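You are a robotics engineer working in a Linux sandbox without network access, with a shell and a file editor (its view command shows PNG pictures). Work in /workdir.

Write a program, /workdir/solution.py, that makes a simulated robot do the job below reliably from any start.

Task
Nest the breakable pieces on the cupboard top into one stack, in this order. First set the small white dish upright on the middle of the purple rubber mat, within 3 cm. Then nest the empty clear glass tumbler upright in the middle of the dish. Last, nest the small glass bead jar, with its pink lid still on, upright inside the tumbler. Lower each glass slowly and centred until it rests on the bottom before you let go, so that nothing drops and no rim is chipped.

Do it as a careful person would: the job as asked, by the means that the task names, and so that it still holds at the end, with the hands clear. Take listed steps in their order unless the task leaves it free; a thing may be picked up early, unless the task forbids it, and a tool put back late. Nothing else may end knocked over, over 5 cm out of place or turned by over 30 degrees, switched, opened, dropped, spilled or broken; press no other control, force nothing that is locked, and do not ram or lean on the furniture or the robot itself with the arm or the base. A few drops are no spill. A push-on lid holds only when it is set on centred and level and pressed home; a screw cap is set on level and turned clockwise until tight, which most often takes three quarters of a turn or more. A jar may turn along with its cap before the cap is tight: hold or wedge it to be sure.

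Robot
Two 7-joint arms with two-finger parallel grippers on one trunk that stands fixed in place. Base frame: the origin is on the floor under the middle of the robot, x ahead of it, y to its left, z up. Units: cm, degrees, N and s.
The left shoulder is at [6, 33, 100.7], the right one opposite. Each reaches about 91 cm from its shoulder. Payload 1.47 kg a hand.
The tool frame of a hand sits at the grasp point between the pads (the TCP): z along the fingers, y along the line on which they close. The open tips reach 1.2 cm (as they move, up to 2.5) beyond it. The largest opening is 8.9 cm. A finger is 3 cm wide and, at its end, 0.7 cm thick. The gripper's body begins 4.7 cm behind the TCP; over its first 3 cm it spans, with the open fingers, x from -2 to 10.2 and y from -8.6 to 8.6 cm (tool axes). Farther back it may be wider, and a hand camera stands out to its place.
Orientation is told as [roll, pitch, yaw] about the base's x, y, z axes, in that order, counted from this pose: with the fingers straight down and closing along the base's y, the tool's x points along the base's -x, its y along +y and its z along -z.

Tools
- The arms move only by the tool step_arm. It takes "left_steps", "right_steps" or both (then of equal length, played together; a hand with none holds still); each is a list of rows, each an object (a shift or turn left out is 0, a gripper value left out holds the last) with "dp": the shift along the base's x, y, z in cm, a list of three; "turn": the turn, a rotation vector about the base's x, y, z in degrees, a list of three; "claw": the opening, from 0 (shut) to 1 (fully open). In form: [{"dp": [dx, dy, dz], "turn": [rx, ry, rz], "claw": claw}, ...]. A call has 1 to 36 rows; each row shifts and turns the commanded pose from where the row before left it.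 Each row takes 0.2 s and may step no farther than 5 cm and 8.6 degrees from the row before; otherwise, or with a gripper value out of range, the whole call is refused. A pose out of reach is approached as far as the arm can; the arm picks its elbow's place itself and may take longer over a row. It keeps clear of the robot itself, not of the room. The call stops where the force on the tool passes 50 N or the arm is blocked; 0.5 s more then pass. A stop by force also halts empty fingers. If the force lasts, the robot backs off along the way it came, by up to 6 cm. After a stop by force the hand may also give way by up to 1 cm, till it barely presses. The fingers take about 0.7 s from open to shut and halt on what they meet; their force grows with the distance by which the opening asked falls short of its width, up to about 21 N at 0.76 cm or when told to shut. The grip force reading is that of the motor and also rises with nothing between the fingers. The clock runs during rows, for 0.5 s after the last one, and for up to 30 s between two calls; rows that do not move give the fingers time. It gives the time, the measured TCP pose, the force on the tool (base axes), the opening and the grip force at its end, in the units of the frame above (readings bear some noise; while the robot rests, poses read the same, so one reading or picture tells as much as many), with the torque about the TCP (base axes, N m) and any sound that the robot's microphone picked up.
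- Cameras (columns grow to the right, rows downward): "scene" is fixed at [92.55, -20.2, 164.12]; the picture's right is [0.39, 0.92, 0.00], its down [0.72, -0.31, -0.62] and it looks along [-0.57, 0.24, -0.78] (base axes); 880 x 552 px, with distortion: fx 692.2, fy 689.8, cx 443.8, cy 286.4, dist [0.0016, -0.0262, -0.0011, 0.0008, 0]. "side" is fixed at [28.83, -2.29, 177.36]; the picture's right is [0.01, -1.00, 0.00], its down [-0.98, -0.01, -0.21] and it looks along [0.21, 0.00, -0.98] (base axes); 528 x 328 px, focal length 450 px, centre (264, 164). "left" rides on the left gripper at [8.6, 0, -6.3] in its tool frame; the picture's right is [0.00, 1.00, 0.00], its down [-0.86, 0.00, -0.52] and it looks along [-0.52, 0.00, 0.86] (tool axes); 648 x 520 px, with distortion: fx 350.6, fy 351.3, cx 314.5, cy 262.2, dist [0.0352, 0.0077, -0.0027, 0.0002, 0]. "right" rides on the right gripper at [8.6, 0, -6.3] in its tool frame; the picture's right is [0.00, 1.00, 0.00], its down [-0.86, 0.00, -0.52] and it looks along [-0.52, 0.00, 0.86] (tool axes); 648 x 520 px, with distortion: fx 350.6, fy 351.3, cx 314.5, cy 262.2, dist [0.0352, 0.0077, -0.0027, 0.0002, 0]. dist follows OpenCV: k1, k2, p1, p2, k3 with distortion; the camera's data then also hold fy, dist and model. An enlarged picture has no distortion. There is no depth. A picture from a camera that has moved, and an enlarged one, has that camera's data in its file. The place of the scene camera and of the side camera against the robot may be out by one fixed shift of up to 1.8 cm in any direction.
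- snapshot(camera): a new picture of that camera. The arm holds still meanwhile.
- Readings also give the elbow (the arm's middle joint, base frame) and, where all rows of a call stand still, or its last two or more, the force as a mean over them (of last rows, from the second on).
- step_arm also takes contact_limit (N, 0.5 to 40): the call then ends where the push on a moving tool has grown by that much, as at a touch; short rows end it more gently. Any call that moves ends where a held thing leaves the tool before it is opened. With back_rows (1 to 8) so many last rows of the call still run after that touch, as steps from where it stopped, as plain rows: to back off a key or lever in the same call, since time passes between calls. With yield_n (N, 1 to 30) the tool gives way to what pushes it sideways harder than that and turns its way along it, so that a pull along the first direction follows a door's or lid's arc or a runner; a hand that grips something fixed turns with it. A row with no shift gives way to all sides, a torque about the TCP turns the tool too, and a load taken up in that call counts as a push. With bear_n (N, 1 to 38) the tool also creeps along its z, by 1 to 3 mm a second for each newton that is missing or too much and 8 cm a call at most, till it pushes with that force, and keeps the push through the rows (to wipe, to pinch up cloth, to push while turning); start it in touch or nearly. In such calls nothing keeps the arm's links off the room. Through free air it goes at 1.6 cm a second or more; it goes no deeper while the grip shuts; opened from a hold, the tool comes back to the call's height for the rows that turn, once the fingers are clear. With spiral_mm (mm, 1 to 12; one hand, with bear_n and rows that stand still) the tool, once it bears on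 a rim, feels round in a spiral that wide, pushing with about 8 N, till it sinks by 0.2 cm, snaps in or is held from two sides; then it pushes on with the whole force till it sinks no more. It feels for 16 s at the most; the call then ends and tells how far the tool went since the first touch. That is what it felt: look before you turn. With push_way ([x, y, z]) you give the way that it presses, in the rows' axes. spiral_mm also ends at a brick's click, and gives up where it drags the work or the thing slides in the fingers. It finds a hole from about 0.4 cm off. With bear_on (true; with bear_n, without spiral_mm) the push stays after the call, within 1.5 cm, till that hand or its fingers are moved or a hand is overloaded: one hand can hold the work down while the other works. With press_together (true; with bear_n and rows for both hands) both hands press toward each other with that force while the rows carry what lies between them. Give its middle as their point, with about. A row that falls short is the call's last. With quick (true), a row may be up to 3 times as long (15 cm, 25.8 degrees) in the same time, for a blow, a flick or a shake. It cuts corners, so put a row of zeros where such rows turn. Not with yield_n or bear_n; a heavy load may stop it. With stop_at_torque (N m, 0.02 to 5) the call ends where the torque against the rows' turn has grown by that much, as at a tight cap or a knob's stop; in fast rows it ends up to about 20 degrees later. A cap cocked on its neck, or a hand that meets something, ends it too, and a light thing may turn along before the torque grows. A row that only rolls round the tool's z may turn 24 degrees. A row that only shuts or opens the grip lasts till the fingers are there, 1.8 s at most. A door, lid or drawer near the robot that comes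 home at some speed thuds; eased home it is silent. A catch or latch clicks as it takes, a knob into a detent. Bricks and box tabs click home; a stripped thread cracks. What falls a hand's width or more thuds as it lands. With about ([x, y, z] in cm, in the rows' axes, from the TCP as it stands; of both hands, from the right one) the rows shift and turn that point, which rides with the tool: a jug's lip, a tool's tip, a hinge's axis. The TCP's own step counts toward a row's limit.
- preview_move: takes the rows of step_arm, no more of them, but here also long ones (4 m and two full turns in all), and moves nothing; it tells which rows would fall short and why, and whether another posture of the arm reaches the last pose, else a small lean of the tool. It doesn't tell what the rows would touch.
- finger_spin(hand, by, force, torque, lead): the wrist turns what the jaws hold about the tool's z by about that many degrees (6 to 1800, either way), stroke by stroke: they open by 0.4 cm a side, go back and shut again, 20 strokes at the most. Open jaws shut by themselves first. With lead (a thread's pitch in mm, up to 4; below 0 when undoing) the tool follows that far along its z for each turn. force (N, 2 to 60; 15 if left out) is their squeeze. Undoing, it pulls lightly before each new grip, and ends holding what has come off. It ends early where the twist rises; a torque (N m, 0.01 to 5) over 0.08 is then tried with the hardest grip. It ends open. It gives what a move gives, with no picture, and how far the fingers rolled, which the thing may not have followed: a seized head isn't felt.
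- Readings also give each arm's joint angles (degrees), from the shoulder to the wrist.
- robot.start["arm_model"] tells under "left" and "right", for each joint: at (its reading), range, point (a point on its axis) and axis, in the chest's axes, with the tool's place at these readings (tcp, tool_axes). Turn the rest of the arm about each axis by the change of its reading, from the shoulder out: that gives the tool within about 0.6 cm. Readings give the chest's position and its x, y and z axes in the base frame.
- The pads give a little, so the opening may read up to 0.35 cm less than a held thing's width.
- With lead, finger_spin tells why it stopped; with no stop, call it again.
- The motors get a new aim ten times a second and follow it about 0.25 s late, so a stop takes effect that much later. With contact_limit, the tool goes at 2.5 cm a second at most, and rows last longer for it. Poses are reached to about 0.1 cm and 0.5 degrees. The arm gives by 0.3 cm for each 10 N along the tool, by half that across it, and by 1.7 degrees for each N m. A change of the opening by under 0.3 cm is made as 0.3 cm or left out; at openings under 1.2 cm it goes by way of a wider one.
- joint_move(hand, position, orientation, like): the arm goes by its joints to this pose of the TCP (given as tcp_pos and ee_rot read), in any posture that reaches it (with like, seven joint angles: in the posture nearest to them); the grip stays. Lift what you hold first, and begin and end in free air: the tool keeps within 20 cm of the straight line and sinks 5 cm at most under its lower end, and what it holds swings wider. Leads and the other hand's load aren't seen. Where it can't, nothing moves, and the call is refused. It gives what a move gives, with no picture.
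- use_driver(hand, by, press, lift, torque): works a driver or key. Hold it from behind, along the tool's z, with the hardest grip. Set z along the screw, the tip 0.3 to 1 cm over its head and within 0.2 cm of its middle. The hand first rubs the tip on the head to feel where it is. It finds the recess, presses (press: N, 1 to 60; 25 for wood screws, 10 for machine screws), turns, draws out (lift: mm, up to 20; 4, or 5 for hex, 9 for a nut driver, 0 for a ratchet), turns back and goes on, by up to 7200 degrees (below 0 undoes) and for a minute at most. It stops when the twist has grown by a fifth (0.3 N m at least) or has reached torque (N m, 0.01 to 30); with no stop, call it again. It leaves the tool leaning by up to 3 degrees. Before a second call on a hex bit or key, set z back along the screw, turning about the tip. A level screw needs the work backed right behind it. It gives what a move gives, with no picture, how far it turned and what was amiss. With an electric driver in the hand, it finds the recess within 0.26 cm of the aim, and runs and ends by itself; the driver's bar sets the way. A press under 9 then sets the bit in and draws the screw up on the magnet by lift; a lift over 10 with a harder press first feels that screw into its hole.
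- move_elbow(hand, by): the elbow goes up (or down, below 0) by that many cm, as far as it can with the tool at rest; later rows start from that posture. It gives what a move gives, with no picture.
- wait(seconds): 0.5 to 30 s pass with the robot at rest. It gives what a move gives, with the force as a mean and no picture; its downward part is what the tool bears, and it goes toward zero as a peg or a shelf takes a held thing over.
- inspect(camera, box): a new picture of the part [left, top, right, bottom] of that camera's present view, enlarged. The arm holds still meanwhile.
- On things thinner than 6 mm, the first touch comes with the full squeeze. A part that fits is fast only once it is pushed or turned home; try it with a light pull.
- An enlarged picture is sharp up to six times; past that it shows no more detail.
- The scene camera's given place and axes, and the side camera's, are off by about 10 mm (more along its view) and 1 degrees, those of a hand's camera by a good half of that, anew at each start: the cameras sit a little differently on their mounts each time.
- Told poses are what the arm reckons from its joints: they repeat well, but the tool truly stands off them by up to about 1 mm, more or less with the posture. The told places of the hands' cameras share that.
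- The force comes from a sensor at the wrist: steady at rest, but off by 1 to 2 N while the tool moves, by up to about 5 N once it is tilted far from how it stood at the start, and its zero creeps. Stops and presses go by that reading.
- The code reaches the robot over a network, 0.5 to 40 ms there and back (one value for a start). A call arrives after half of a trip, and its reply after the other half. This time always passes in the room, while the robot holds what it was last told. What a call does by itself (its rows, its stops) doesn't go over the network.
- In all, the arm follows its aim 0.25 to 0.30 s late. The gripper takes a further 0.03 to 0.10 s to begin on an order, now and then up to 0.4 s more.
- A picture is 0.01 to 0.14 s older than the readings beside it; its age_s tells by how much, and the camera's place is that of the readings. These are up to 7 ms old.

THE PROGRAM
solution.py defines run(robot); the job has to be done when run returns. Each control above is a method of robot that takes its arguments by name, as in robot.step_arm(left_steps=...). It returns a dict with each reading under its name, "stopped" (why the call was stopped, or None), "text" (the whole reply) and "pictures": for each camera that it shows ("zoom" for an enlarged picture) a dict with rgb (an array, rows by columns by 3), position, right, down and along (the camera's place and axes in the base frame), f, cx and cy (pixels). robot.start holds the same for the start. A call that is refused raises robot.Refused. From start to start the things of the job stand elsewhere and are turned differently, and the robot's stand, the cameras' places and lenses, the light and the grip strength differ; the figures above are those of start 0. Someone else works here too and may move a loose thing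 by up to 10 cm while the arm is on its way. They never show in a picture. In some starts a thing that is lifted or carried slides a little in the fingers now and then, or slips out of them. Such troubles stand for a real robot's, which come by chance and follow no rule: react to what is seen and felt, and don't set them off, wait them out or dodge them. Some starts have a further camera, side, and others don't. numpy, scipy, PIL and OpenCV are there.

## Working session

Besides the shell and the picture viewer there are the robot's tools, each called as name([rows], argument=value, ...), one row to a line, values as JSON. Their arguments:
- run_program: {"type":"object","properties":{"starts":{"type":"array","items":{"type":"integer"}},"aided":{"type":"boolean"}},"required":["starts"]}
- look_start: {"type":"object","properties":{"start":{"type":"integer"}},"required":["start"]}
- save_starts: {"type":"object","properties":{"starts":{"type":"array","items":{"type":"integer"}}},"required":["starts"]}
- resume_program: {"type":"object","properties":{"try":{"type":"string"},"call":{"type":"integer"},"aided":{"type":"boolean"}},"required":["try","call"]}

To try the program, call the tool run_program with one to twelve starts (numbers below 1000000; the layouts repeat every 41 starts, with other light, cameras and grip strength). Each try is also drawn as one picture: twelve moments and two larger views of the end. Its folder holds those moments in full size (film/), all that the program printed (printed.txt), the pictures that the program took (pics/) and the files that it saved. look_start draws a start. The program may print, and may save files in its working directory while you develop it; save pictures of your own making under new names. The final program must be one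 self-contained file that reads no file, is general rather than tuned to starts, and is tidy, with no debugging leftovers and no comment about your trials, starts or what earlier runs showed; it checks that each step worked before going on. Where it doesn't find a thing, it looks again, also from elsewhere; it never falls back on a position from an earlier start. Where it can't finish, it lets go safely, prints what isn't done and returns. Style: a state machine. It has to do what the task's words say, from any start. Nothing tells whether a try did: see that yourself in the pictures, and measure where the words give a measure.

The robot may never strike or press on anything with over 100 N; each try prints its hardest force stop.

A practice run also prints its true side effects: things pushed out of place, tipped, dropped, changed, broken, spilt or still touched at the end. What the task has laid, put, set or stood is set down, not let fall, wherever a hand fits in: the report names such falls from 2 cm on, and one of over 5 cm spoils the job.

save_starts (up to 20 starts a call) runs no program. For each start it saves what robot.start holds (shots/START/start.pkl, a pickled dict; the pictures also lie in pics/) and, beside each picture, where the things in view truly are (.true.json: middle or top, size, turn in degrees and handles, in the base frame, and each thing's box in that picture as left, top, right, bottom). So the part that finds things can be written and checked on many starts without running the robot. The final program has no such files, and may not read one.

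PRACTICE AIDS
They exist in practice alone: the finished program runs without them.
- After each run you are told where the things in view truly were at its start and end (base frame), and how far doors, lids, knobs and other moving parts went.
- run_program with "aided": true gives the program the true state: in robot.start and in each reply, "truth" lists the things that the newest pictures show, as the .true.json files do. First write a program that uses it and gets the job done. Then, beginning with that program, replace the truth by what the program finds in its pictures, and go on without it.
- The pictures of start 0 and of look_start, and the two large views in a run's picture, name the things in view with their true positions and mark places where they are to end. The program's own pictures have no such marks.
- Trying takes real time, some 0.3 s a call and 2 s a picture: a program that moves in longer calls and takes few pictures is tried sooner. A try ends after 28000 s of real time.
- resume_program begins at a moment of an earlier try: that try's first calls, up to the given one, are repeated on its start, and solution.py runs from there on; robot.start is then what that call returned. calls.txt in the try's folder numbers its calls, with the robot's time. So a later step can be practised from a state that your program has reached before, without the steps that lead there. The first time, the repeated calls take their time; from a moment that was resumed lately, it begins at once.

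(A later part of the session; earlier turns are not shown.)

run_program(starts=[3012,3013,3014,3015,3016,3017,3018,3019,3020,3021,3022,3023])

```text
start 3012: the program ran to its end; ended at 250 s after 153 calls; force stops 0; side effects: none; picture: runs/039_start3012/film.png
truly, at the start (base frame, cm): small white dish middle [75.9, -8.9, 83.8], turned 37.0 degrees; purple embossing mat middle [63.6, 11.5, 82.1], turned 30.0 degrees; tumbler middle [80.8, 20.2, 86.6], turned 127.0 degrees; bead jar middle [87.7, 3.8, 86.6], turned 28.0 degrees
truly, at the end (base frame, cm): small white dish middle [63.6, 11.5, 83.9], turned 38.0 degrees; purple embossing mat middle [63.6, 11.5, 82.1], turned 30.0 degrees; tumbler middle [63.6, 11.5, 87.9], turned 127.0 degrees; bead jar middle [63.6, 11.5, 89.2], turned 28.0 degrees; bead jar lid middle [63.6, 11.5, 93.4], turned 28.0 degrees
truly, parts that move: left paper cupboard door turns from 0 (shut) to 108 (open) degrees: 0 at the start, 0 to 0 on the way, 0 at the end
The tumbler does not show where it was; planning anew.
Done: dish, tumbler and jar are nested on the mat.

start 3013: the program ran to its end; ended at 241 s after 147 calls; force stops 0; side effects: none; picture: runs/039_start3013/film.png
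truly, at the start (base frame, cm): small white dish middle [77.0, -1.8, 83.8], turned -100.0 degrees; purple embossing mat middle [44.1, 5.7, 82.1], turned -123.0 degrees; tumbler middle [64.1, 9.4, 86.6], turned -92.0 degrees; bead jar middle [85.6, -15.1, 86.6], turned -29.0 degrees
truly, at the end (base frame, cm): small white dish middle [44.0, 5.6, 83.9], turned -101.0 degrees; purple embossing mat middle [44.1, 5.7, 82.1], turned -123.0 degrees; tumbler middle [44.0, 5.6, 87.9], turned -93.0 degrees; bead jar middle [43.8, 5.6, 89.2], turned -29.0 degrees; bead jar lid middle [43.8, 5.6, 93.4], turned -29.0 degrees
truly, parts that move: left paper cupboard door turns from 0 (shut) to 108 (open) degrees: 0 at the start, 0 to 0 on the way, 0 at the end
Done: dish, tumbler and jar are nested on the mat.

start 3014: the program ran to its end; ended at 234 s after 144 calls; force stops 0; side effects: none; picture: runs/039_start3014/film.png
truly, at the start (base frame, cm): small white dish middle [67.4, -12.4, 83.8], turned -10.0 degrees; purple embossing mat middle [46.2, 3.5, 82.1], turned -71.0 degrees; tumbler middle [58.0, 20.2, 86.6], turned 64.0 degrees; bead jar middle [76.9, 17.8, 86.6], turned -70.0 degrees
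truly, at the end (base frame, cm): small white dish middle [46.0, 3.6, 83.9], turned -10.0 degrees; purple embossing mat middle [46.2, 3.5, 82.1], turned -71.0 degrees; tumbler middle [46.0, 3.6, 87.9], turned 64.0 degrees; bead jar middle [46.0, 3.5, 89.2], turned -70.0 degrees; bead jar lid middle [46.0, 3.5, 93.4], turned -70.0 degrees
Done: dish, tumbler and jar are nested on the mat.

start 3015: the program ran to its end; ended at 220 s after 136 calls; force stops 0; side effects: none; picture: runs/039_start3015/film.png
truly, at the start (base frame, cm): small white dish middle [58.5, -7.6, 83.8], turned 129.0 degrees; purple embossing mat middle [55.2, 8.5, 82.1], turned -45.0 degrees; tumbler middle [66.9, 31.3, 86.6], turned -27.0 degrees; bead jar middle [75.8, 22.9, 86.6], turned -158.0 degrees
truly, at the end (base frame, cm): small white dish middle [55.4, 8.5, 83.9], turned 130.0 degrees; purple embossing mat middle [55.2, 8.5, 82.1], turned -45.0 degrees; tumbler middle [55.4, 8.5, 87.9], turned -27.0 degrees; bead jar middle [55.4, 8.5, 89.2], turned -158.0 degrees; bead jar lid middle [55.4, 8.5, 93.4], turned -158.0 degrees
truly, parts that move: left paper cupboard door turns from 0 (shut) to 108 (open) degrees: 0 at the start, 0 to 0 on the way, 0 at the end
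Done: dish, tumbler and jar are nested on the mat.

start 3016: the program ran to its end; ended at 229 s after 137 calls; force stops 0; side effects: none; picture: runs/039_start3016/film.png
truly, at the start (base frame, cm): small white dish middle [71.1, -24.7, 83.8], turned 113.0 degrees; purple embossing mat middle [45.0, 7.6, 82.1], turned -133.0 degrees; tumbler middle [80.9, 2.0, 86.6], turned -70.0 degrees; bead jar middle [71.3, 11.6, 86.6], turned 25.0 degrees
truly, at the end (base frame, cm): small white dish middle [45.2, 7.6, 83.9], turned 113.0 degrees; purple embossing mat middle [45.0, 7.6, 82.1], turned -133.0 degrees; tumbler middle [45.1, 7.6, 87.9], turned -70.0 degrees; bead jar middle [45.2, 7.6, 89.1], turned 25.0 degrees; bead jar lid middle [45.2, 7.7, 93.4], turned 25.0 degrees
truly, parts that move: right paper cupboard door turns from 0 (shut) to 108 (open) degrees: 0 at the start, 0 to 0 on the way, 0 at the end; left paper cupboard door turns from 0 (shut) to 108 (open) degrees: 0 at the start, 0 to 0 on the way, 0 at the end
Done: dish, tumbler and jar are nested on the mat.

start 3017: the program ran to its end; ended at 238 s after 147 calls; force stops 0; side effects: none; picture: runs/039_start3017/film.png
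truly, at the start (base frame, cm): small white dish middle [71.6, -17.3, 83.8], turned -52.0 degrees; purple embossing mat middle [64.1, 4.0, 82.1], turned -125.0 degrees; tumbler middle [75.3, 21.6, 86.6], turned 114.0 degrees; bead jar middle [86.3, 5.7, 86.6], turned 107.0 degrees
truly, at the end (base frame, cm): small white dish middle [64.1, 4.0, 83.9], turned -51.0 degrees; purple embossing mat middle [64.1, 4.0, 82.1], turned -125.0 degrees; tumbler middle [64.1, 4.0, 87.9], turned 114.0 degrees; bead jar middle [63.9, 3.9, 89.1], turned 107.0 degrees
truly, parts that move: left paper cupboard door turns from 0 (shut) to 108 (open) degrees: 0 at the start, 0 to 0 on the way, 0 at the end
Done: dish, tumbler and jar are nested on the mat.

start 3018: the program ran to its end; ended at 275 s after 172 calls; force stops 0; side effects: none; picture: runs/039_start3018/film.png
truly, at the start (base frame, cm): small white dish middle [75.3, -17.6, 83.8], turned 12.0 degrees; purple embossing mat middle [61.9, -1.6, 82.1], turned 134.0 degrees; tumbler middle [86.5, 8.0, 86.6], turned -147.0 degrees; bead jar middle [92.1, -15.3, 86.6], turned -151.0 degrees
truly, at the end (base frame, cm): small white dish middle [61.7, -1.6, 83.9], turned 43.0 degrees; purple embossing mat middle [61.9, -1.6, 82.1], turned 134.0 degrees; tumbler middle [61.7, -1.6, 87.9], turned -147.0 degrees; bead jar middle [61.7, -1.6, 89.2], turned -161.0 degrees
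truly, parts that move: left paper cupboard door turns from 0 (shut) to 108 (open) degrees: 0 at the start, 0 to 0 on the way, 0 at the end
The dish does not show where it was; planning anew.
Done: dish, tumbler and jar are nested on the mat.

start 3019: the program ran to its end; ended at 237 s after 142 calls; force stops 0; side effects: none; picture: runs/039_start3019/film.png
truly, at the start (base frame, cm): small white dish middle [66.4, -10.9, 83.8], turned 162.0 degrees; purple embossing mat middle [58.7, 5.0, 82.1], turned -45.0 degrees; tumbler middle [76.2, 23.5, 86.6], turned 171.0 degrees; bead jar middle [90.1, 9.1, 86.6], turned 76.0 degrees
truly, at the end (base frame, cm): small white dish middle [58.8, 5.0, 83.9], turned 162.0 degrees; purple embossing mat middle [58.7, 5.0, 82.1], turned -45.0 degrees; tumbler middle [58.8, 5.0, 87.9], turned 171.0 degrees; bead jar middle [58.7, 4.9, 89.2], turned 66.0 degrees; bead jar lid middle [58.7, 4.9, 93.4], turned 66.0 degrees
truly, parts that move: left paper cupboard door turns from 0 (shut) to 108 (open) degrees: 0 at the start, 0 to 0 on the way, 0 at the end
Done: dish, tumbler and jar are nested on the mat.

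start 3020: the program ran to its end; ended at 238 s after 147 calls; force stops 0; side effects: none; picture: runs/039_start3020/film.png
truly, at the start (base frame, cm): small white dish middle [78.6, -17.8, 83.8], turned 36.0 degrees; purple embossing mat middle [67.8, 5.2, 82.1], turned 38.0 degrees; tumbler middle [74.2, 20.0, 86.6], turned 21.0 degrees; bead jar middle [88.6, 6.7, 86.6], turned 109.0 degrees
truly, at the end (base frame, cm): small white dish middle [67.9, 5.1, 83.9], turned 34.0 degrees; purple embossing mat middle [67.8, 5.2, 82.1], turned 38.0 degrees; tumbler middle [67.9, 5.1, 87.9], turned 21.0 degrees; bead jar middle [67.9, 5.2, 89.1], turned 109.0 degrees
truly, parts that move: left paper cupboard door turns from 0 (shut) to 108 (open) degrees: 0 at the start, 0 to 0 on the way, 0 at the end
Done: dish, tumbler and jar are nested on the mat.

start 3021: the program ran to its end; ended at 227 s after 144 calls; force stops 0; side effects: none; picture: runs/039_start3021/film.png
truly, at the start (base frame, cm): small white dish middle [68.1, -37.0, 83.8], turned 69.0 degrees; purple embossing mat middle [52.0, -4.2, 82.1], turned -129.0 degrees; tumbler middle [71.1, 12.0, 86.6], turned 116.0 degrees; bead jar middle [79.1, -6.3, 86.6], turned 144.0 degrees
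truly, at the end (base frame, cm): small white dish middle [52.0, -4.2, 83.9], turned 68.0 degrees; purple embossing mat middle [52.0, -4.2, 82.1], turned -129.0 degrees; tumbler middle [52.0, -4.2, 87.9], turned 146.0 degrees; bead jar middle [52.0, -4.2, 89.2], turned 144.0 degrees; bead jar lid middle [52.0, -4.2, 93.4], turned 144.0 degrees
Done: dish, tumbler and jar are nested on the mat.

start 3022: the program ran to its end; ended at 262 s after 159 calls; force stops 0; side effects: none; picture: runs/039_start3022/film.png
truly, at the start (base frame, cm): small white dish middle [27.8, -64.4, 83.8], turned 140.0 degrees; purple embossing mat middle [34.7, -28.8, 82.1], turned 37.0 degrees; tumbler middle [59.5, -44.0, 86.6], turned 163.0 degrees; bead jar middle [65.4, -63.5, 86.6], turned -45.0 degrees
truly, at the end (base frame, cm): small white dish middle [34.8, -28.8, 83.9], turned -151.0 degrees; purple embossing mat middle [34.7, -28.8, 82.1], turned 37.0 degrees; tumbler middle [34.8, -28.8, 87.9], turned 80.0 degrees; bead jar middle [34.9, -28.8, 89.1], turned -105.0 degrees; bead jar lid middle [34.8, -28.9, 93.4], turned -105.0 degrees; lid middle [62.0, -74.0, 103.0], turned 180.0 degrees; crumpled paper ball middle [55.8, -68.0, 83.2], turned 180.0 degrees
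truly, parts that move: left paper cupboard door turns from 0 (shut) to 108 (open) degrees: 0 at the start, 0 to 0 on the way, 0 at the end
The tumbler does not show where it was; planning anew.
Done: dish, tumbler and jar are nested on the mat.

start 3023: the program ran to its end; ended at 220 s after 138 calls; force stops 0; side effects: none; picture: runs/039_start3023/film.png
truly, at the start (base frame, cm): small white dish middle [70.0, -6.4, 83.8], turned -135.0 degrees; purple embossing mat middle [55.2, 8.5, 82.1], turned -45.0 degrees; tumbler middle [68.6, 21.9, 86.6], turned -135.0 degrees; bead jar middle [79.9, 9.2, 86.6], turned -135.0 degrees
truly, at the end (base frame, cm): small white dish middle [55.1, 8.5, 83.9], turned -116.0 degrees; purple embossing mat middle [55.2, 8.5, 82.1], turned -45.0 degrees; tumbler middle [55.1, 8.5, 87.9], turned -135.0 degrees; bead jar middle [55.0, 8.5, 89.1], turned -135.0 degrees; bead jar lid middle [55.0, 8.5, 93.4], turned -135.0 degrees
Done: dish, tumbler and jar are nested on the mat.
```

run_program(starts=[3024,3025,3026,3027,3028,3029,3030,3031,3032,3033,3034,3035])

```text
start 3024: the program ran to its end; ended at 232 s after 142 calls; force stops 0; side effects: none; picture: runs/040_start3024/film.png
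truly, at the start (base frame, cm): small white dish middle [85.2, -16.6, 83.8], turned -12.0 degrees; purple embossing mat middle [59.6, 14.1, 82.1], turned 134.0 degrees; tumbler middle [70.3, 29.0, 86.6], turned -13.0 degrees; bead jar middle [88.2, 6.0, 86.6], turned -176.0 degrees
truly, at the end (base frame, cm): small white dish middle [59.5, 14.1, 83.9], turned -16.0 degrees; purple embossing mat middle [59.6, 14.1, 82.1], turned 134.0 degrees; tumbler middle [59.5, 14.1, 87.9], turned -13.0 degrees; bead jar middle [59.5, 14.0, 89.2], turned -176.0 degrees; bead jar lid middle [59.5, 14.0, 93.4], turned -176.0 degrees
Done: dish, tumbler and jar are nested on the mat.

start 3025: the program ran to its end; ended at 224 s after 138 calls; force stops 0; side effects: none; picture: runs/040_start3025/film.png
truly, at the start (base frame, cm): small white dish middle [63.6, -24.1, 83.8], turned -48.0 degrees; purple embossing mat middle [45.2, 7.0, 82.1], turned 155.0 degrees; tumbler middle [63.1, 18.0, 86.6], turned 75.0 degrees; bead jar middle [62.7, -3.0, 86.6], turned -6.0 degrees; bead jar lid middle [62.6, -3.0, 90.9], turned -6.0 degrees
truly, at the end (base frame, cm): small white dish middle [45.2, 7.1, 83.9], turned -48.0 degrees; purple embossing mat middle [45.2, 7.0, 82.1], turned 154.0 degrees; tumbler middle [45.2, 7.1, 87.9], turned 75.0 degrees; bead jar middle [45.3, 7.3, 89.1], turned -6.0 degrees; bead jar lid middle [45.3, 7.3, 93.4], turned -6.0 degrees
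Done: dish, tumbler and jar are nested on the mat.

start 3026: the program ran to its end; ended at 262 s after 159 calls; force stops 0; side effects: none; picture: runs/040_start3026/film.png
truly, at the start (base frame, cm): small white dish middle [77.6, -32.2, 83.8], turned -5.0 degrees; purple embossing mat middle [55.2, -11.3, 82.1], turned -105.0 degrees; tumbler middle [87.8, 1.4, 86.6], turned 107.0 degrees; bead jar middle [78.3, -7.8, 86.6], turned 151.0 degrees
truly, at the end (base frame, cm): small white dish middle [55.2, -11.4, 83.9], turned -8.0 degrees; purple embossing mat middle [55.2, -11.3, 82.1], turned -105.0 degrees; tumbler middle [55.2, -11.3, 87.9], turned 106.0 degrees; bead jar middle [55.4, -11.4, 89.1], turned 151.0 degrees; bead jar lid middle [55.4, -11.4, 93.4], turned 151.0 degrees
truly, parts that move: left paper cupboard door turns from 0 (shut) to 108 (open) degrees: 0 at the start, 0 to 0 on the way, 0 at the end
The dish does not show where it was; planning anew.
Done: dish, tumbler and jar are nested on the mat.

start 3027: the program ran to its end; ended at 253 s after 163 calls; force stops 0; side effects: none; picture: runs/040_start3027/film.png
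truly, at the start (base frame, cm): small white dish middle [72.4, 13.8, 83.8], turned -9.0 degrees; purple embossing mat middle [41.1, 18.8, 82.1], turned -10.0 degrees; tumbler middle [42.2, 38.5, 86.6], turned 159.0 degrees; bead jar middle [68.9, 52.0, 86.6], turned -168.0 degrees; bead jar lid middle [68.9, 52.0, 90.9], turned -168.0 degrees
truly, at the end (base frame, cm): small white dish middle [41.0, 18.9, 83.9], turned -9.0 degrees; purple embossing mat middle [41.1, 18.8, 82.1], turned -10.0 degrees; tumbler middle [41.0, 18.9, 87.9], turned 158.0 degrees; bead jar middle [40.9, 18.7, 89.2], turned 162.0 degrees; bead jar lid middle [40.9, 18.7, 93.4], turned 162.0 degrees
The tumbler does not show where it was; planning anew.
Done: dish, tumbler and jar are nested on the mat.

start 3028: the program ran to its end; ended at 225 s after 142 calls; force stops 0; side effects: none; picture: runs/040_start3028/film.png
truly, at the start (base frame, cm): small white dish middle [80.1, -7.1, 83.8], turned 57.0 degrees; purple embossing mat middle [59.1, 11.3, 82.1], turned -12.0 degrees; tumbler middle [73.0, 27.4, 86.6], turned 2.0 degrees; bead jar middle [84.6, 8.6, 86.6], turned -25.0 degrees
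truly, at the end (base frame, cm): small white dish middle [59.1, 11.2, 83.9], turned 57.0 degrees; purple embossing mat middle [59.1, 11.3, 82.1], turned -12.0 degrees; tumbler middle [59.1, 11.2, 87.9], turned 2.0 degrees; bead jar middle [59.1, 11.2, 89.1], turned -25.0 degrees; bead jar lid middle [59.0, 11.2, 93.4], turned -25.0 degrees
truly, parts that move: left paper cupboard door turns from 0 (shut) to 108 (open) degrees: 0 at the start, 0 to 0 on the way, 0 at the end
Done: dish, tumbler and jar are nested on the mat.

start 3029: the program ran to its end; ended at 239 s after 155 calls; force stops 0; side effects: none; picture: runs/040_start3029/film.png
truly, at the start (base frame, cm): small white dish middle [62.4, -6.8, 83.8], turned -132.0 degrees; purple embossing mat middle [48.4, -1.6, 82.1], turned 134.0 degrees; tumbler middle [62.6, 20.3, 86.6], turned -179.0 degrees; bead jar middle [85.4, -5.6, 86.6], turned 41.0 degrees
truly, at the end (base frame, cm): small white dish middle [48.4, -1.8, 83.9], turned -132.0 degrees; purple embossing mat middle [48.4, -1.6, 82.1], turned 134.0 degrees; tumbler middle [48.4, -1.8, 87.9], turned 179.0 degrees; bead jar middle [48.3, -1.8, 89.2], turned 40.0 degrees; bead jar lid middle [48.3, -1.8, 93.4], turned 40.0 degrees
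The tumbler does not show where it was; planning anew.
Done: dish, tumbler and jar are nested on the mat.

start 3030: the program ran to its end; ended at 277 s after 169 calls; force stops 0; side effects: none; picture: runs/040_start3030/film.png
truly, at the start (base frame, cm): small white dish middle [73.8, -13.8, 83.8], turned -64.0 degrees; purple embossing mat middle [51.1, -4.0, 82.1], turned -150.0 degrees; tumbler middle [61.2, 9.8, 86.6], turned -137.0 degrees; bead jar middle [86.3, 0.5, 86.6], turned -173.0 degrees
truly, at the end (base frame, cm): small white dish middle [51.1, -4.1, 83.9], turned -87.0 degrees; purple embossing mat middle [51.1, -4.0, 82.1], turned -150.0 degrees; tumbler middle [51.1, -4.1, 87.9], turned -137.0 degrees; bead jar middle [51.2, -4.3, 89.1], turned 147.0 degrees; bead jar lid middle [51.2, -4.3, 93.4], turned 147.0 degrees
Setback in grip: the fingers closed to 0.0 cm, not on the dish
Done: dish, tumbler and jar are nested on the mat.

start 3031: the program ran to its end; ended at 238 s after 150 calls; force stops 0; side effects: none; picture: runs/040_start3031/film.png
truly, at the start (base frame, cm): small white dish middle [79.2, -20.2, 83.8], turned -87.0 degrees; purple embossing mat middle [56.8, 8.5, 82.1], turned 134.0 degrees; tumbler middle [69.9, 2.9, 86.6], turned 141.0 degrees; bead jar middle [83.9, 4.8, 86.6], turned 129.0 degrees
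truly, at the end (base frame, cm): small white dish middle [56.8, 8.5, 83.9], turned -86.0 degrees; purple embossing mat middle [56.9, 8.5, 82.1], turned 134.0 degrees; tumbler middle [56.8, 8.5, 87.9], turned 141.0 degrees; bead jar middle [56.7, 8.6, 89.2], turned 129.0 degrees; bead jar lid middle [56.7, 8.6, 93.4], turned 129.0 degrees
truly, parts that move: left paper cupboard door turns from 0 (shut) to 108 (open) degrees: 0 at the start, 0 to 0 on the way, 0 at the end
Done: dish, tumbler and jar are nested on the mat.

start 3032: the program ran to its end; ended at 268 s after 164 calls; force stops 0; side effects: none; picture: runs/040_start3032/film.png
truly, at the start (base frame, cm): small white dish middle [67.4, -9.1, 83.8], turned 78.0 degrees; purple embossing mat middle [46.2, -0.8, 82.1], turned -40.0 degrees; tumbler middle [73.6, 18.2, 86.6], turned -84.0 degrees; bead jar middle [80.6, 2.7, 86.6], turned -64.0 degrees
truly, at the end (base frame, cm): small white dish middle [46.3, -0.9, 83.9], turned 76.0 degrees; purple embossing mat middle [46.2, -0.8, 82.1], turned -40.0 degrees; tumbler middle [46.3, -0.9, 87.9], turned -115.0 degrees; bead jar middle [46.1, -1.0, 89.1], turned -64.0 degrees; bead jar lid middle [46.0, -1.0, 93.4], turned -64.0 degrees
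truly, parts that move: left paper cupboard door turns from 0 (shut) to 108 (open) degrees: 0 at the start, 0 to 0 on the way, 0 at the end
Setback in grip: the fingers closed to 0.0 cm, not on the dish
Done: dish, tumbler and jar are nested on the mat.

start 3033: the program ran to its end; ended at 232 s after 140 calls; force stops 0; side effects: none; picture: runs/040_start3033/film.png
truly, at the start (base frame, cm): small white dish middle [74.8, -4.4, 83.8], turned 88.0 degrees; purple embossing mat middle [44.5, 2.8, 82.1], turned 131.0 degrees; tumbler middle [69.7, 12.4, 86.6], turned 68.0 degrees; bead jar middle [87.9, 0.1, 86.6], turned -126.0 degrees
truly, at the end (base frame, cm): small white dish middle [44.5, 2.8, 83.9], turned 89.0 degrees; purple embossing mat middle [44.6, 2.8, 82.1], turned 131.0 degrees; tumbler middle [44.5, 2.8, 87.9], turned 68.0 degrees; bead jar middle [44.6, 2.6, 89.1], turned -137.0 degrees; bead jar lid middle [44.6, 2.5, 93.4], turned -137.0 degrees
Done: dish, tumbler and jar are nested on the mat.

start 3034: the program ran to its end; ended at 223 s after 138 calls; force stops 0; side effects: none; picture: runs/040_start3034/film.png
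truly, at the start (base frame, cm): small white dish middle [53.9, -21.5, 83.8], turned 75.0 degrees; purple embossing mat middle [48.1, -5.6, 82.1], turned -45.0 degrees; tumbler middle [58.4, 16.7, 86.6], turned 86.0 degrees; bead jar middle [73.7, 7.8, 86.6], turned -83.0 degrees
truly, at the end (base frame, cm): small white dish middle [48.2, -5.6, 83.9], turned 75.0 degrees; purple embossing mat middle [48.1, -5.6, 82.1], turned -45.0 degrees; tumbler middle [48.2, -5.6, 87.9], turned 85.0 degrees; bead jar middle [48.1, -5.7, 89.2], turned -83.0 degrees; bead jar lid middle [48.1, -5.7, 93.4], turned -83.0 degrees
truly, parts that move: left paper cupboard door turns from 0 (shut) to 108 (open) degrees: 0 at the start, 0 to 0 on the way, 0 at the end
Done: dish, tumbler and jar are nested on the mat.

start 3035: the program ran to its end; ended at 241 s after 151 calls; force stops 0; side effects: none; picture: runs/040_start3035/film.png
truly, at the start (base frame, cm): small white dish middle [76.2, -6.8, 83.8], turned -30.0 degrees; purple embossing mat middle [47.9, 8.1, 82.1], turned -50.0 degrees; tumbler middle [67.8, 23.6, 86.6], turned -135.0 degrees; bead jar middle [86.1, 11.3, 86.6], turned -169.0 degrees
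truly, at the end (base frame, cm): small white dish middle [47.9, 7.9, 83.9], turned 9.0 degrees; purple embossing mat middle [47.9, 8.1, 82.1], turned -50.0 degrees; tumbler middle [47.9, 7.9, 87.9], turned -135.0 degrees; bead jar middle [47.9, 7.9, 89.2], turned -169.0 degrees; bead jar lid middle [47.9, 7.9, 93.4], turned -169.0 degrees
Done: dish, tumbler and jar are nested on the mat.
```

```bash
cd /workdir; md5sum solution.py dev/final_v2.py; for s in 3030 3032; do ls runs/040_start$s/pics | grep png | sed -n 10,16p | tr '\n' ' '; echo; done; python - <<'EOF'
from PIL import Image
import glob
rows=[]
for s in (3030,3032):
    fs=sorted(glob.glob(f'/workdir/runs/040_start{s}/pics/*.png'))[11:14]
    print(fs)
    rows.append([Image.open(f) for f in fs])
w,h=rows[0][0].size
m=Image.new('RGB',(3*w,2*h))
for r,ims in enumerate(rows):
    for c,i in enumerate(ims): m.paste(i,(c*w,r*h))
m.resize((3*w*2//3,2*h*2//3)).save('/workdir/dev/m3030.png')
EOF
```

```text
a205b294db6420ffa0ab4ad88b4fc34c  solution.py
a205b294db6420ffa0ab4ad88b4fc34c  dev/final_v2.py
031_right.png 035_right.png 045_right.png 047_right.png 059_right.png 069_left.png 071_left.png 
031_right.png 035_right.png 045_right.png 047_right.png 059_right.png 069_left.png 072_left.png 
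['/workdir/runs/040_start3030/pics/045_right.png', '/workdir/runs/040_start3030/pics/047_right.png', '/workdir/runs/040_start3030/pics/059_right.png']
['/workdir/runs/040_start3032/pics/045_right.png', '/workdir/runs/040_start3032/pics/047_right.png', '/workdir/runs/040_start3032/pics/059_right.png']
```

View /workdir/dev/m3030.png

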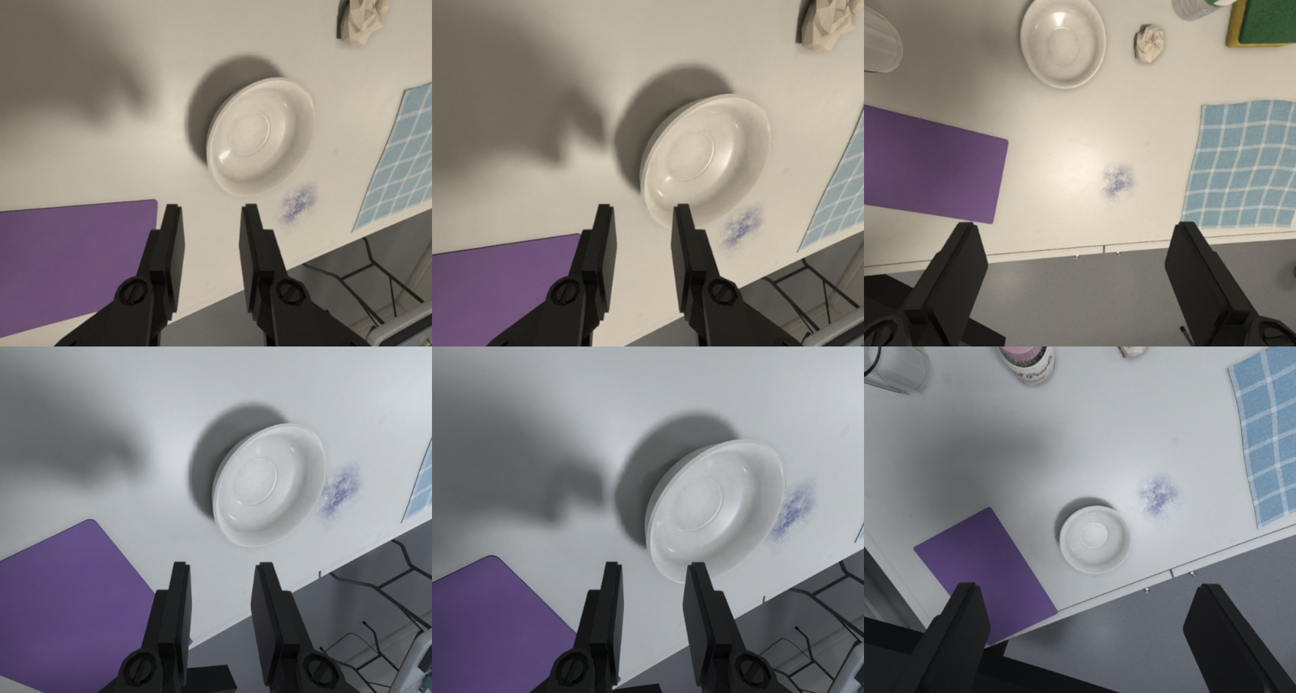

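run_program(starts=[3036,3037,3038,3039,3040,14142,173205,271828,314159,577215,707106,866025])

```text
start 3036: the program ran to its end; ended at 251 s after 153 calls; force stops 0; side effects: none; picture: runs/041_start3036/film.png
truly, at the start (base frame, cm): small white dish middle [69.1, -16.8, 83.8], turned -25.0 degrees; purple embossing mat middle [56.6, 3.1, 82.1], turned -111.0 degrees; tumbler middle [73.0, 24.6, 86.6], turned 33.0 degrees; bead jar middle [91.4, 13.2, 86.6], turned -33.0 degrees
truly, at the end (base frame, cm): small white dish middle [56.6, 3.3, 83.9], turned -25.0 degrees; purple embossing mat middle [56.6, 3.1, 82.1], turned -111.0 degrees; tumbler middle [56.6, 3.3, 87.9], turned 34.0 degrees; bead jar middle [56.6, 3.3, 89.2], turned -3.0 degrees
truly, parts that move: left paper cupboard door turns from 0 (shut) to 108 (open) degrees: 0 at the start, 0 to 0 on the way, 0 at the end
The tumbler does not show where it was; planning anew.
Done: dish, tumbler and jar are nested on the mat.

start 3037: the program ran to its end; ended at 237 s after 147 calls; force stops 0; side effects: none; picture: runs/041_start3037/film.png
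truly, at the start (base frame, cm): small white dish middle [72.8, -4.2, 83.8], turned -56.0 degrees; purple embossing mat middle [49.8, 9.9, 82.1], turned -63.0 degrees; tumbler middle [75.4, 13.4, 86.6], turned -93.0 degrees; bead jar middle [79.4, -20.1, 86.6], turned 63.0 degrees
truly, at the end (base frame, cm): small white dish middle [49.6, 9.9, 83.9], turned -56.0 degrees; purple embossing mat middle [49.8, 9.9, 82.1], turned -63.0 degrees; tumbler middle [49.6, 9.9, 87.9], turned -93.0 degrees; bead jar middle [49.6, 10.0, 89.1], turned 63.0 degrees; bead jar lid middle [49.6, 10.0, 93.4], turned 63.0 degrees
The tumbler does not show where it was; planning anew.
Done: dish, tumbler and jar are nested on the mat.

start 3038: the program ran to its end; ended at 243 s after 147 calls; force stops 0; side effects: none; picture: runs/041_start3038/film.png
truly, at the start (base frame, cm): small white dish middle [79.1, -20.1, 83.8], turned -23.0 degrees; purple embossing mat middle [52.5, 2.5, 82.1], turned 41.0 degrees; tumbler middle [81.5, 23.8, 86.6], turned -19.0 degrees; bead jar middle [67.1, -8.1, 86.6], turned 0.0 degrees
truly, at the end (base frame, cm): small white dish middle [52.6, 2.5, 83.9], turned -24.0 degrees; purple embossing mat middle [52.5, 2.5, 82.1], turned 41.0 degrees; tumbler middle [52.6, 2.6, 87.9], turned -29.0 degrees; bead jar middle [52.7, 2.5, 89.2], turned -1.0 degrees; bead jar lid middle [52.7, 2.5, 93.4], turned -1.0 degrees
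truly, parts that move: right paper cupboard door turns from 0 (shut) to 108 (open) degrees: 0 at the start, 0 to 0 on the way, 0 at the end; left paper cupboard door turns from 0 (shut) to 108 (open) degrees: 0 at the start, 0 to 0 on the way, 0 at the end
Done: dish, tumbler and jar are nested on the mat.

start 3039: the program ran to its end; ended at 225 s after 136 calls; force stops 0; side effects: none; picture: runs/041_start3039/film.png
truly, at the start (base frame, cm): small white dish middle [69.4, -15.8, 83.8], turned 45.0 degrees; purple embossing mat middle [52.0, 1.6, 82.1], turned -30.0 degrees; tumbler middle [68.7, 13.2, 86.6], turned -99.0 degrees; bead jar middle [71.6, 0.4, 86.6], turned 8.0 degrees
truly, at the end (base frame, cm): small white dish middle [51.9, 1.5, 83.9], turned 44.0 degrees; purple embossing mat middle [52.0, 1.6, 82.1], turned -30.0 degrees; tumbler middle [51.9, 1.5, 87.9], turned -99.0 degrees; bead jar middle [51.9, 1.5, 89.2], turned 8.0 degrees
truly, parts that move: left paper cupboard door turns from 0 (shut) to 108 (open) degrees: 0 at the start, 0 to 0 on the way, 0 at the end
Done: dish, tumbler and jar are nested on the mat.

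start 3040: the program ran to its end; ended at 247 s after 148 calls; force stops 0; side effects: none; picture: runs/041_start3040/film.png
truly, at the start (base frame, cm): small white dish middle [75.7, -9.0, 83.8], turned 69.0 degrees; purple embossing mat middle [56.7, 6.0, 82.1], turned 149.0 degrees; tumbler middle [78.1, 18.0, 86.6], turned 103.0 degrees; bead jar middle [93.9, -15.8, 86.6], turned 50.0 degrees
truly, at the end (base frame, cm): small white dish middle [56.8, 5.9, 83.9], turned 70.0 degrees; purple embossing mat middle [56.7, 5.9, 82.1], turned 149.0 degrees; tumbler middle [56.8, 5.9, 87.9], turned 103.0 degrees; bead jar middle [56.9, 5.9, 89.2], turned 30.0 degrees; bead jar lid middle [56.9, 5.9, 93.4], turned 30.0 degrees
truly, parts that move: left paper cupboard door turns from 0 (shut) to 108 (open) degrees: 0 at the start, 0 to 0 on the way, 0 at the end
Done: dish, tumbler and jar are nested on the mat.

start 14142: the program ran to its end; ended at 246 s after 154 calls; force stops 0; side effects: none; picture: runs/041_start14142/film.png
truly, at the start (base frame, cm): small white dish middle [79.2, -20.2, 83.8], turned -87.0 degrees; purple embossing mat middle [56.8, 8.5, 82.1], turned 134.0 degrees; tumbler middle [69.9, 2.9, 86.6], turned 141.0 degrees; bead jar middle [83.9, 4.8, 86.6], turned 129.0 degrees
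truly, at the end (base frame, cm): small white dish middle [56.9, 8.6, 83.9], turned -87.0 degrees; purple embossing mat middle [56.9, 8.5, 82.1], turned 134.0 degrees; tumbler middle [56.9, 8.6, 87.9], turned 140.0 degrees; bead jar middle [56.9, 8.6, 89.2], turned 129.0 degrees; bead jar lid middle [56.9, 8.6, 93.4], turned 129.0 degrees
truly, parts that move: left paper cupboard door turns from 0 (shut) to 108 (open) degrees: 0 at the start, 0 to 0 on the way, 0 at the end
Done: dish, tumbler and jar are nested on the mat.

start 173205: the program ran to its end; ended at 235 s after 140 calls; force stops 0; side effects: none; picture: runs/041_start173205/film.png
truly, at the start (base frame, cm): small white dish middle [67.4, -12.4, 83.8], turned -10.0 degrees; purple embossing mat middle [46.2, 3.5, 82.1], turned -71.0 degrees; tumbler middle [58.0, 20.2, 86.6], turned 64.0 degrees; bead jar middle [76.9, 17.8, 86.6], turned -70.0 degrees
truly, at the end (base frame, cm): small white dish middle [46.1, 3.5, 83.9], turned -11.0 degrees; purple embossing mat middle [46.2, 3.5, 82.1], turned -71.0 degrees; tumbler middle [46.2, 3.5, 87.9], turned 64.0 degrees; bead jar middle [46.0, 3.5, 89.1], turned -70.0 degrees; bead jar lid middle [46.0, 3.5, 93.4], turned -70.0 degrees
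Done: dish, tumbler and jar are nested on the mat.

start 271828: the program ran to its end; ended at 236 s after 143 calls; force stops 0; side effects: none; picture: runs/041_start271828/film.png
truly, at the start (base frame, cm): small white dish middle [67.4, -9.1, 83.8], turned 78.0 degrees; purple embossing mat middle [46.2, -0.8, 82.1], turned -40.0 degrees; tumbler middle [73.6, 18.2, 86.6], turned -84.0 degrees; bead jar middle [80.6, 2.7, 86.6], turned -64.0 degrees
truly, at the end (base frame, cm): small white dish middle [46.2, -0.8, 83.9], turned 78.0 degrees; purple embossing mat middle [46.2, -0.8, 82.1], turned -40.0 degrees; tumbler middle [46.2, -0.8, 87.9], turned -54.0 degrees; bead jar middle [46.1, -0.7, 89.1], turned -64.0 degrees; bead jar lid middle [46.1, -0.7, 93.4], turned -64.0 degrees
truly, parts that move: left paper cupboard door turns from 0 (shut) to 108 (open) degrees: 0 at the start, 0 to 0 on the way, 0 at the end
Done: dish, tumbler and jar are nested on the mat.

start 314159: the program ran to its end; ended at 237 s after 146 calls; force stops 0; side effects: none; picture: runs/041_start314159/film.png
truly, at the start (base frame, cm): small white dish middle [78.7, -15.5, 83.8], turned -113.0 degrees; purple embossing mat middle [55.2, 13.7, 82.1], turned 28.0 degrees; tumbler middle [78.0, 29.4, 86.6], turned -34.0 degrees; bead jar middle [82.2, 7.4, 86.6], turned 8.0 degrees
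truly, at the end (base frame, cm): small white dish middle [55.0, 13.7, 83.9], turned -111.0 degrees; purple embossing mat middle [55.2, 13.7, 82.1], turned 28.0 degrees; tumbler middle [55.0, 13.7, 87.9], turned -34.0 degrees; bead jar middle [54.9, 13.7, 89.1], turned 8.0 degrees; bead jar lid middle [54.9, 13.7, 93.4], turned 8.0 degrees
truly, parts that move: left paper cupboard door turns from 0 (shut) to 108 (open) degrees: 0 at the start, 0 to 0 on the way, 0 at the end
Done: dish, tumbler and jar are nested on the mat.

start 577215: the program ran to its end; ended at 239 s after 146 calls; force stops 0; side effects: none; picture: runs/041_start577215/film.png
truly, at the start (base frame, cm): small white dish middle [78.7, -15.5, 83.8], turned -113.0 degrees; purple embossing mat middle [55.2, 13.7, 82.1], turned 28.0 degrees; tumbler middle [78.0, 29.4, 86.6], turned -34.0 degrees; bead jar middle [82.2, 7.4, 86.6], turned 8.0 degrees
truly, at the end (base frame, cm): small white dish middle [55.2, 13.7, 83.9], turned -112.0 degrees; purple embossing mat middle [55.2, 13.7, 82.1], turned 28.0 degrees; tumbler middle [55.2, 13.7, 87.9], turned -34.0 degrees; bead jar middle [55.1, 13.7, 89.1], turned 8.0 degrees; bead jar lid middle [55.1, 13.7, 93.4], turned 8.0 degrees
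truly, parts that move: left paper cupboard door turns from 0 (shut) to 108 (open) degrees: 0 at the start, 0 to 0 on the way, 0 at the end
Done: dish, tumbler and jar are nested on the mat.

start 707106: the program ran to its end; ended at 244 s after 153 calls; force stops 0; side effects: none; picture: runs/041_start707106/film.png
truly, at the start (base frame, cm): small white dish middle [77.0, -1.8, 83.8], turned -100.0 degrees; purple embossing mat middle [44.1, 5.7, 82.1], turned -123.0 degrees; tumbler middle [64.1, 9.4, 86.6], turned -92.0 degrees; bead jar middle [85.6, -15.1, 86.6], turned -29.0 degrees
truly, at the end (base frame, cm): small white dish middle [44.0, 5.9, 83.9], turned -99.0 degrees; purple embossing mat middle [44.1, 5.7, 82.1], turned -123.0 degrees; tumbler middle [44.0, 5.9, 87.9], turned -91.0 degrees; bead jar middle [44.0, 5.9, 89.2], turned -30.0 degrees; bead jar lid middle [44.0, 6.0, 93.4], turned -30.0 degrees
truly, parts that move: left paper cupboard door turns from 0 (shut) to 108 (open) degrees: 0 at the start, 0 to 0 on the way, 0 at the end
Done: dish, tumbler and jar are nested on the mat.

start 866025: the program ran to its end; ended at 258 s after 157 calls; force stops 0; side effects: none; picture: runs/041_start866025/film.png
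truly, at the start (base frame, cm): small white dish middle [71.1, -24.7, 83.8], turned 113.0 degrees; purple embossing mat middle [45.0, 7.6, 82.1], turned -133.0 degrees; tumbler middle [80.9, 2.0, 86.6], turned -70.0 degrees; bead jar middle [71.3, 11.6, 86.6], turned 25.0 degrees; bead jar lid middle [71.3, 11.6, 90.9], turned 25.0 degrees
truly, at the end (base frame, cm): small white dish middle [44.9, 7.7, 83.9], turned 115.0 degrees; purple embossing mat middle [45.0, 7.6, 82.1], turned -133.0 degrees; tumbler middle [44.9, 7.7, 87.9], turned -44.0 degrees; bead jar middle [45.0, 7.8, 89.1], turned 25.0 degrees; bead jar lid middle [45.0, 7.8, 93.4], turned 25.0 degrees
truly, parts that move: right paper cupboard door turns from 0 (shut) to 108 (open) degrees: 0 at the start, 0 to 0 on the way, 0 at the end; left paper cupboard door turns from 0 (shut) to 108 (open) degrees: 0 at the start, 0 to 0 on the way, 0 at the end
The tumbler does not show where it was; planning anew.
Done: dish, tumbler and jar are nested on the mat.
```

```bash
cd /workdir; python - <<'EOF'
from PIL import Image
import glob
fs=sorted(glob.glob('/workdir/runs/041_start*/film.png'))
m=Image.new('RGB',(4*400,3*250))
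for k,f in enumerate(fs):
    d=sorted(glob.glob(f.replace('film.png','film/*')))
    i=Image.open(f).crop((960,400,1280,600)) if not d else Image.open([x for x in d if x.endswith(('.png','.jpg'))][11])
    m.paste(i.convert('RGB').resize((400,250),Image.LANCZOS),((k%4)*400,(k//4)*250))
m.save('/workdir/dev/m_end.png'); print(d)
EOF
md5sum solution.py dev/final_v2.py; grep -n -E "open\(|pickle|truth|_log|import os|TODO|trial|start [0-9]" solution.py; grep -n "^import\|^from" solution.py; awk 'length>120' solution.py | wc -l; cat runs/03[679]*/printed.txt runs/04[01]*/printed.txt | sort | uniq -c
```

```text
['/workdir/runs/041_start866025/film/00_0s.png', '/workdir/runs/041_start866025/film/01_20s.png', '/workdir/runs/041_start866025/film/02_40s.png', '/workdir/runs/041_start866025/film/03_52s.png', '/workdir/runs/041_start866025/film/04_72s.png', '/workdir/runs/041_start866025/film/05_92s.png', '/workdir/runs/041_start866025/film/06_114s.png', '/workdir/runs/041_start866025/film/07_136s.png', '/workdir/runs/041_start866025/film/08_165s.png', '/workdir/runs/041_start866025/film/09_184s.png', '/workdir/runs/041_start866025/film/10_216s.png', '/workdir/runs/041_start866025/film/11_258s.png']
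a205b294db6420ffa0ab4ad88b4fc34c  solution.py
a205b294db6420ffa0ab4ad88b4fc34c  dev/final_v2.py
9:from copy import copy
10:from dataclasses import dataclass
11:from functools import cached_property
12:from itertools import product
14:import cv2
15:import numpy as np
16:from scipy import ndimage
17:from scipy.optimize import least_squares
18:from scipy.spatial.transform import Rotation
0
     49 Done: dish, tumbler and jar are nested on the mat.
      3 Setback in grip: the fingers closed to 0.0 cm, not on the dish
      4 The dish does not show where it was; planning anew.
      7 The tumbler does not show where it was; planning anew.
```

View /workdir/dev/m_end.png

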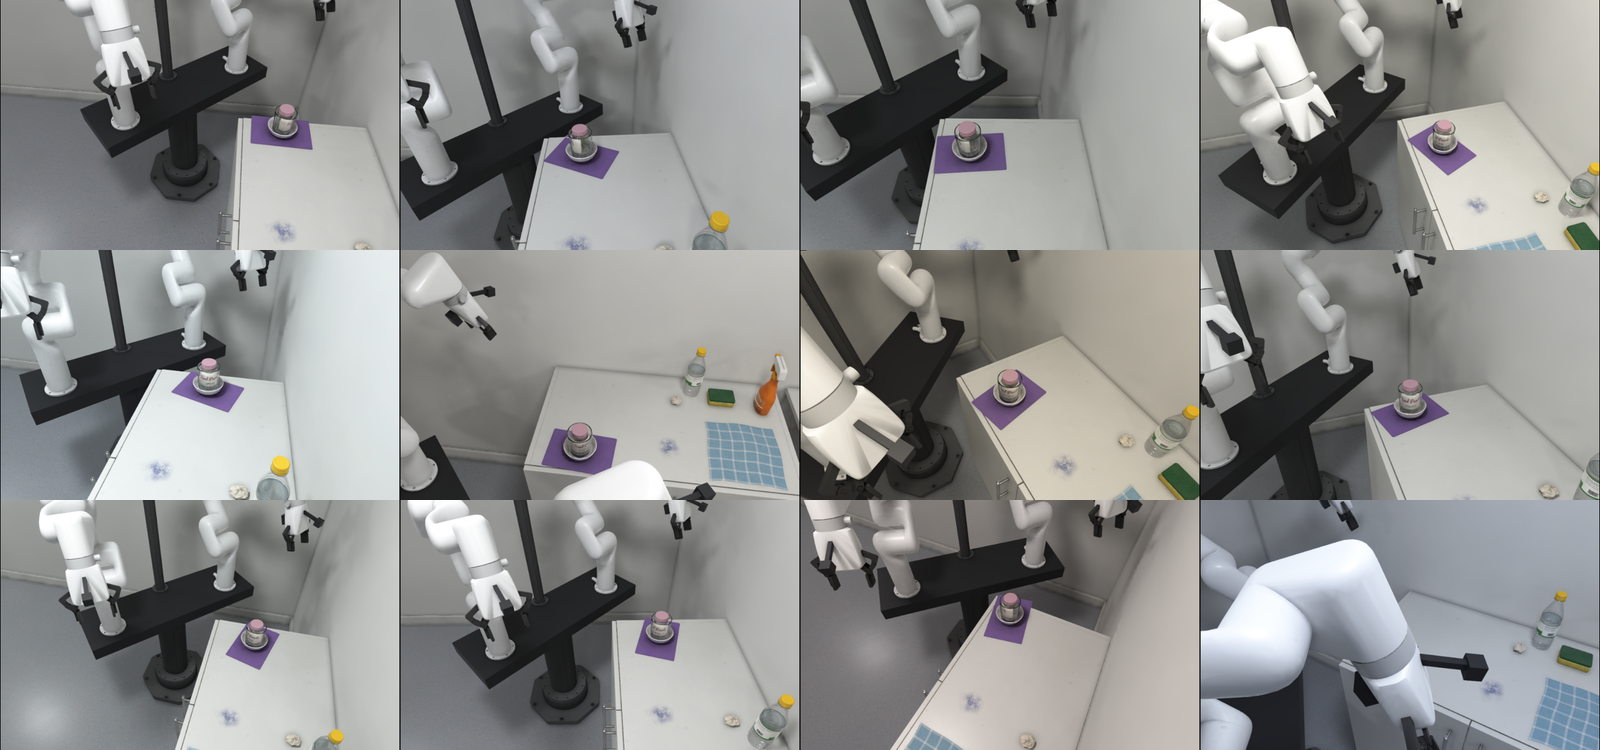

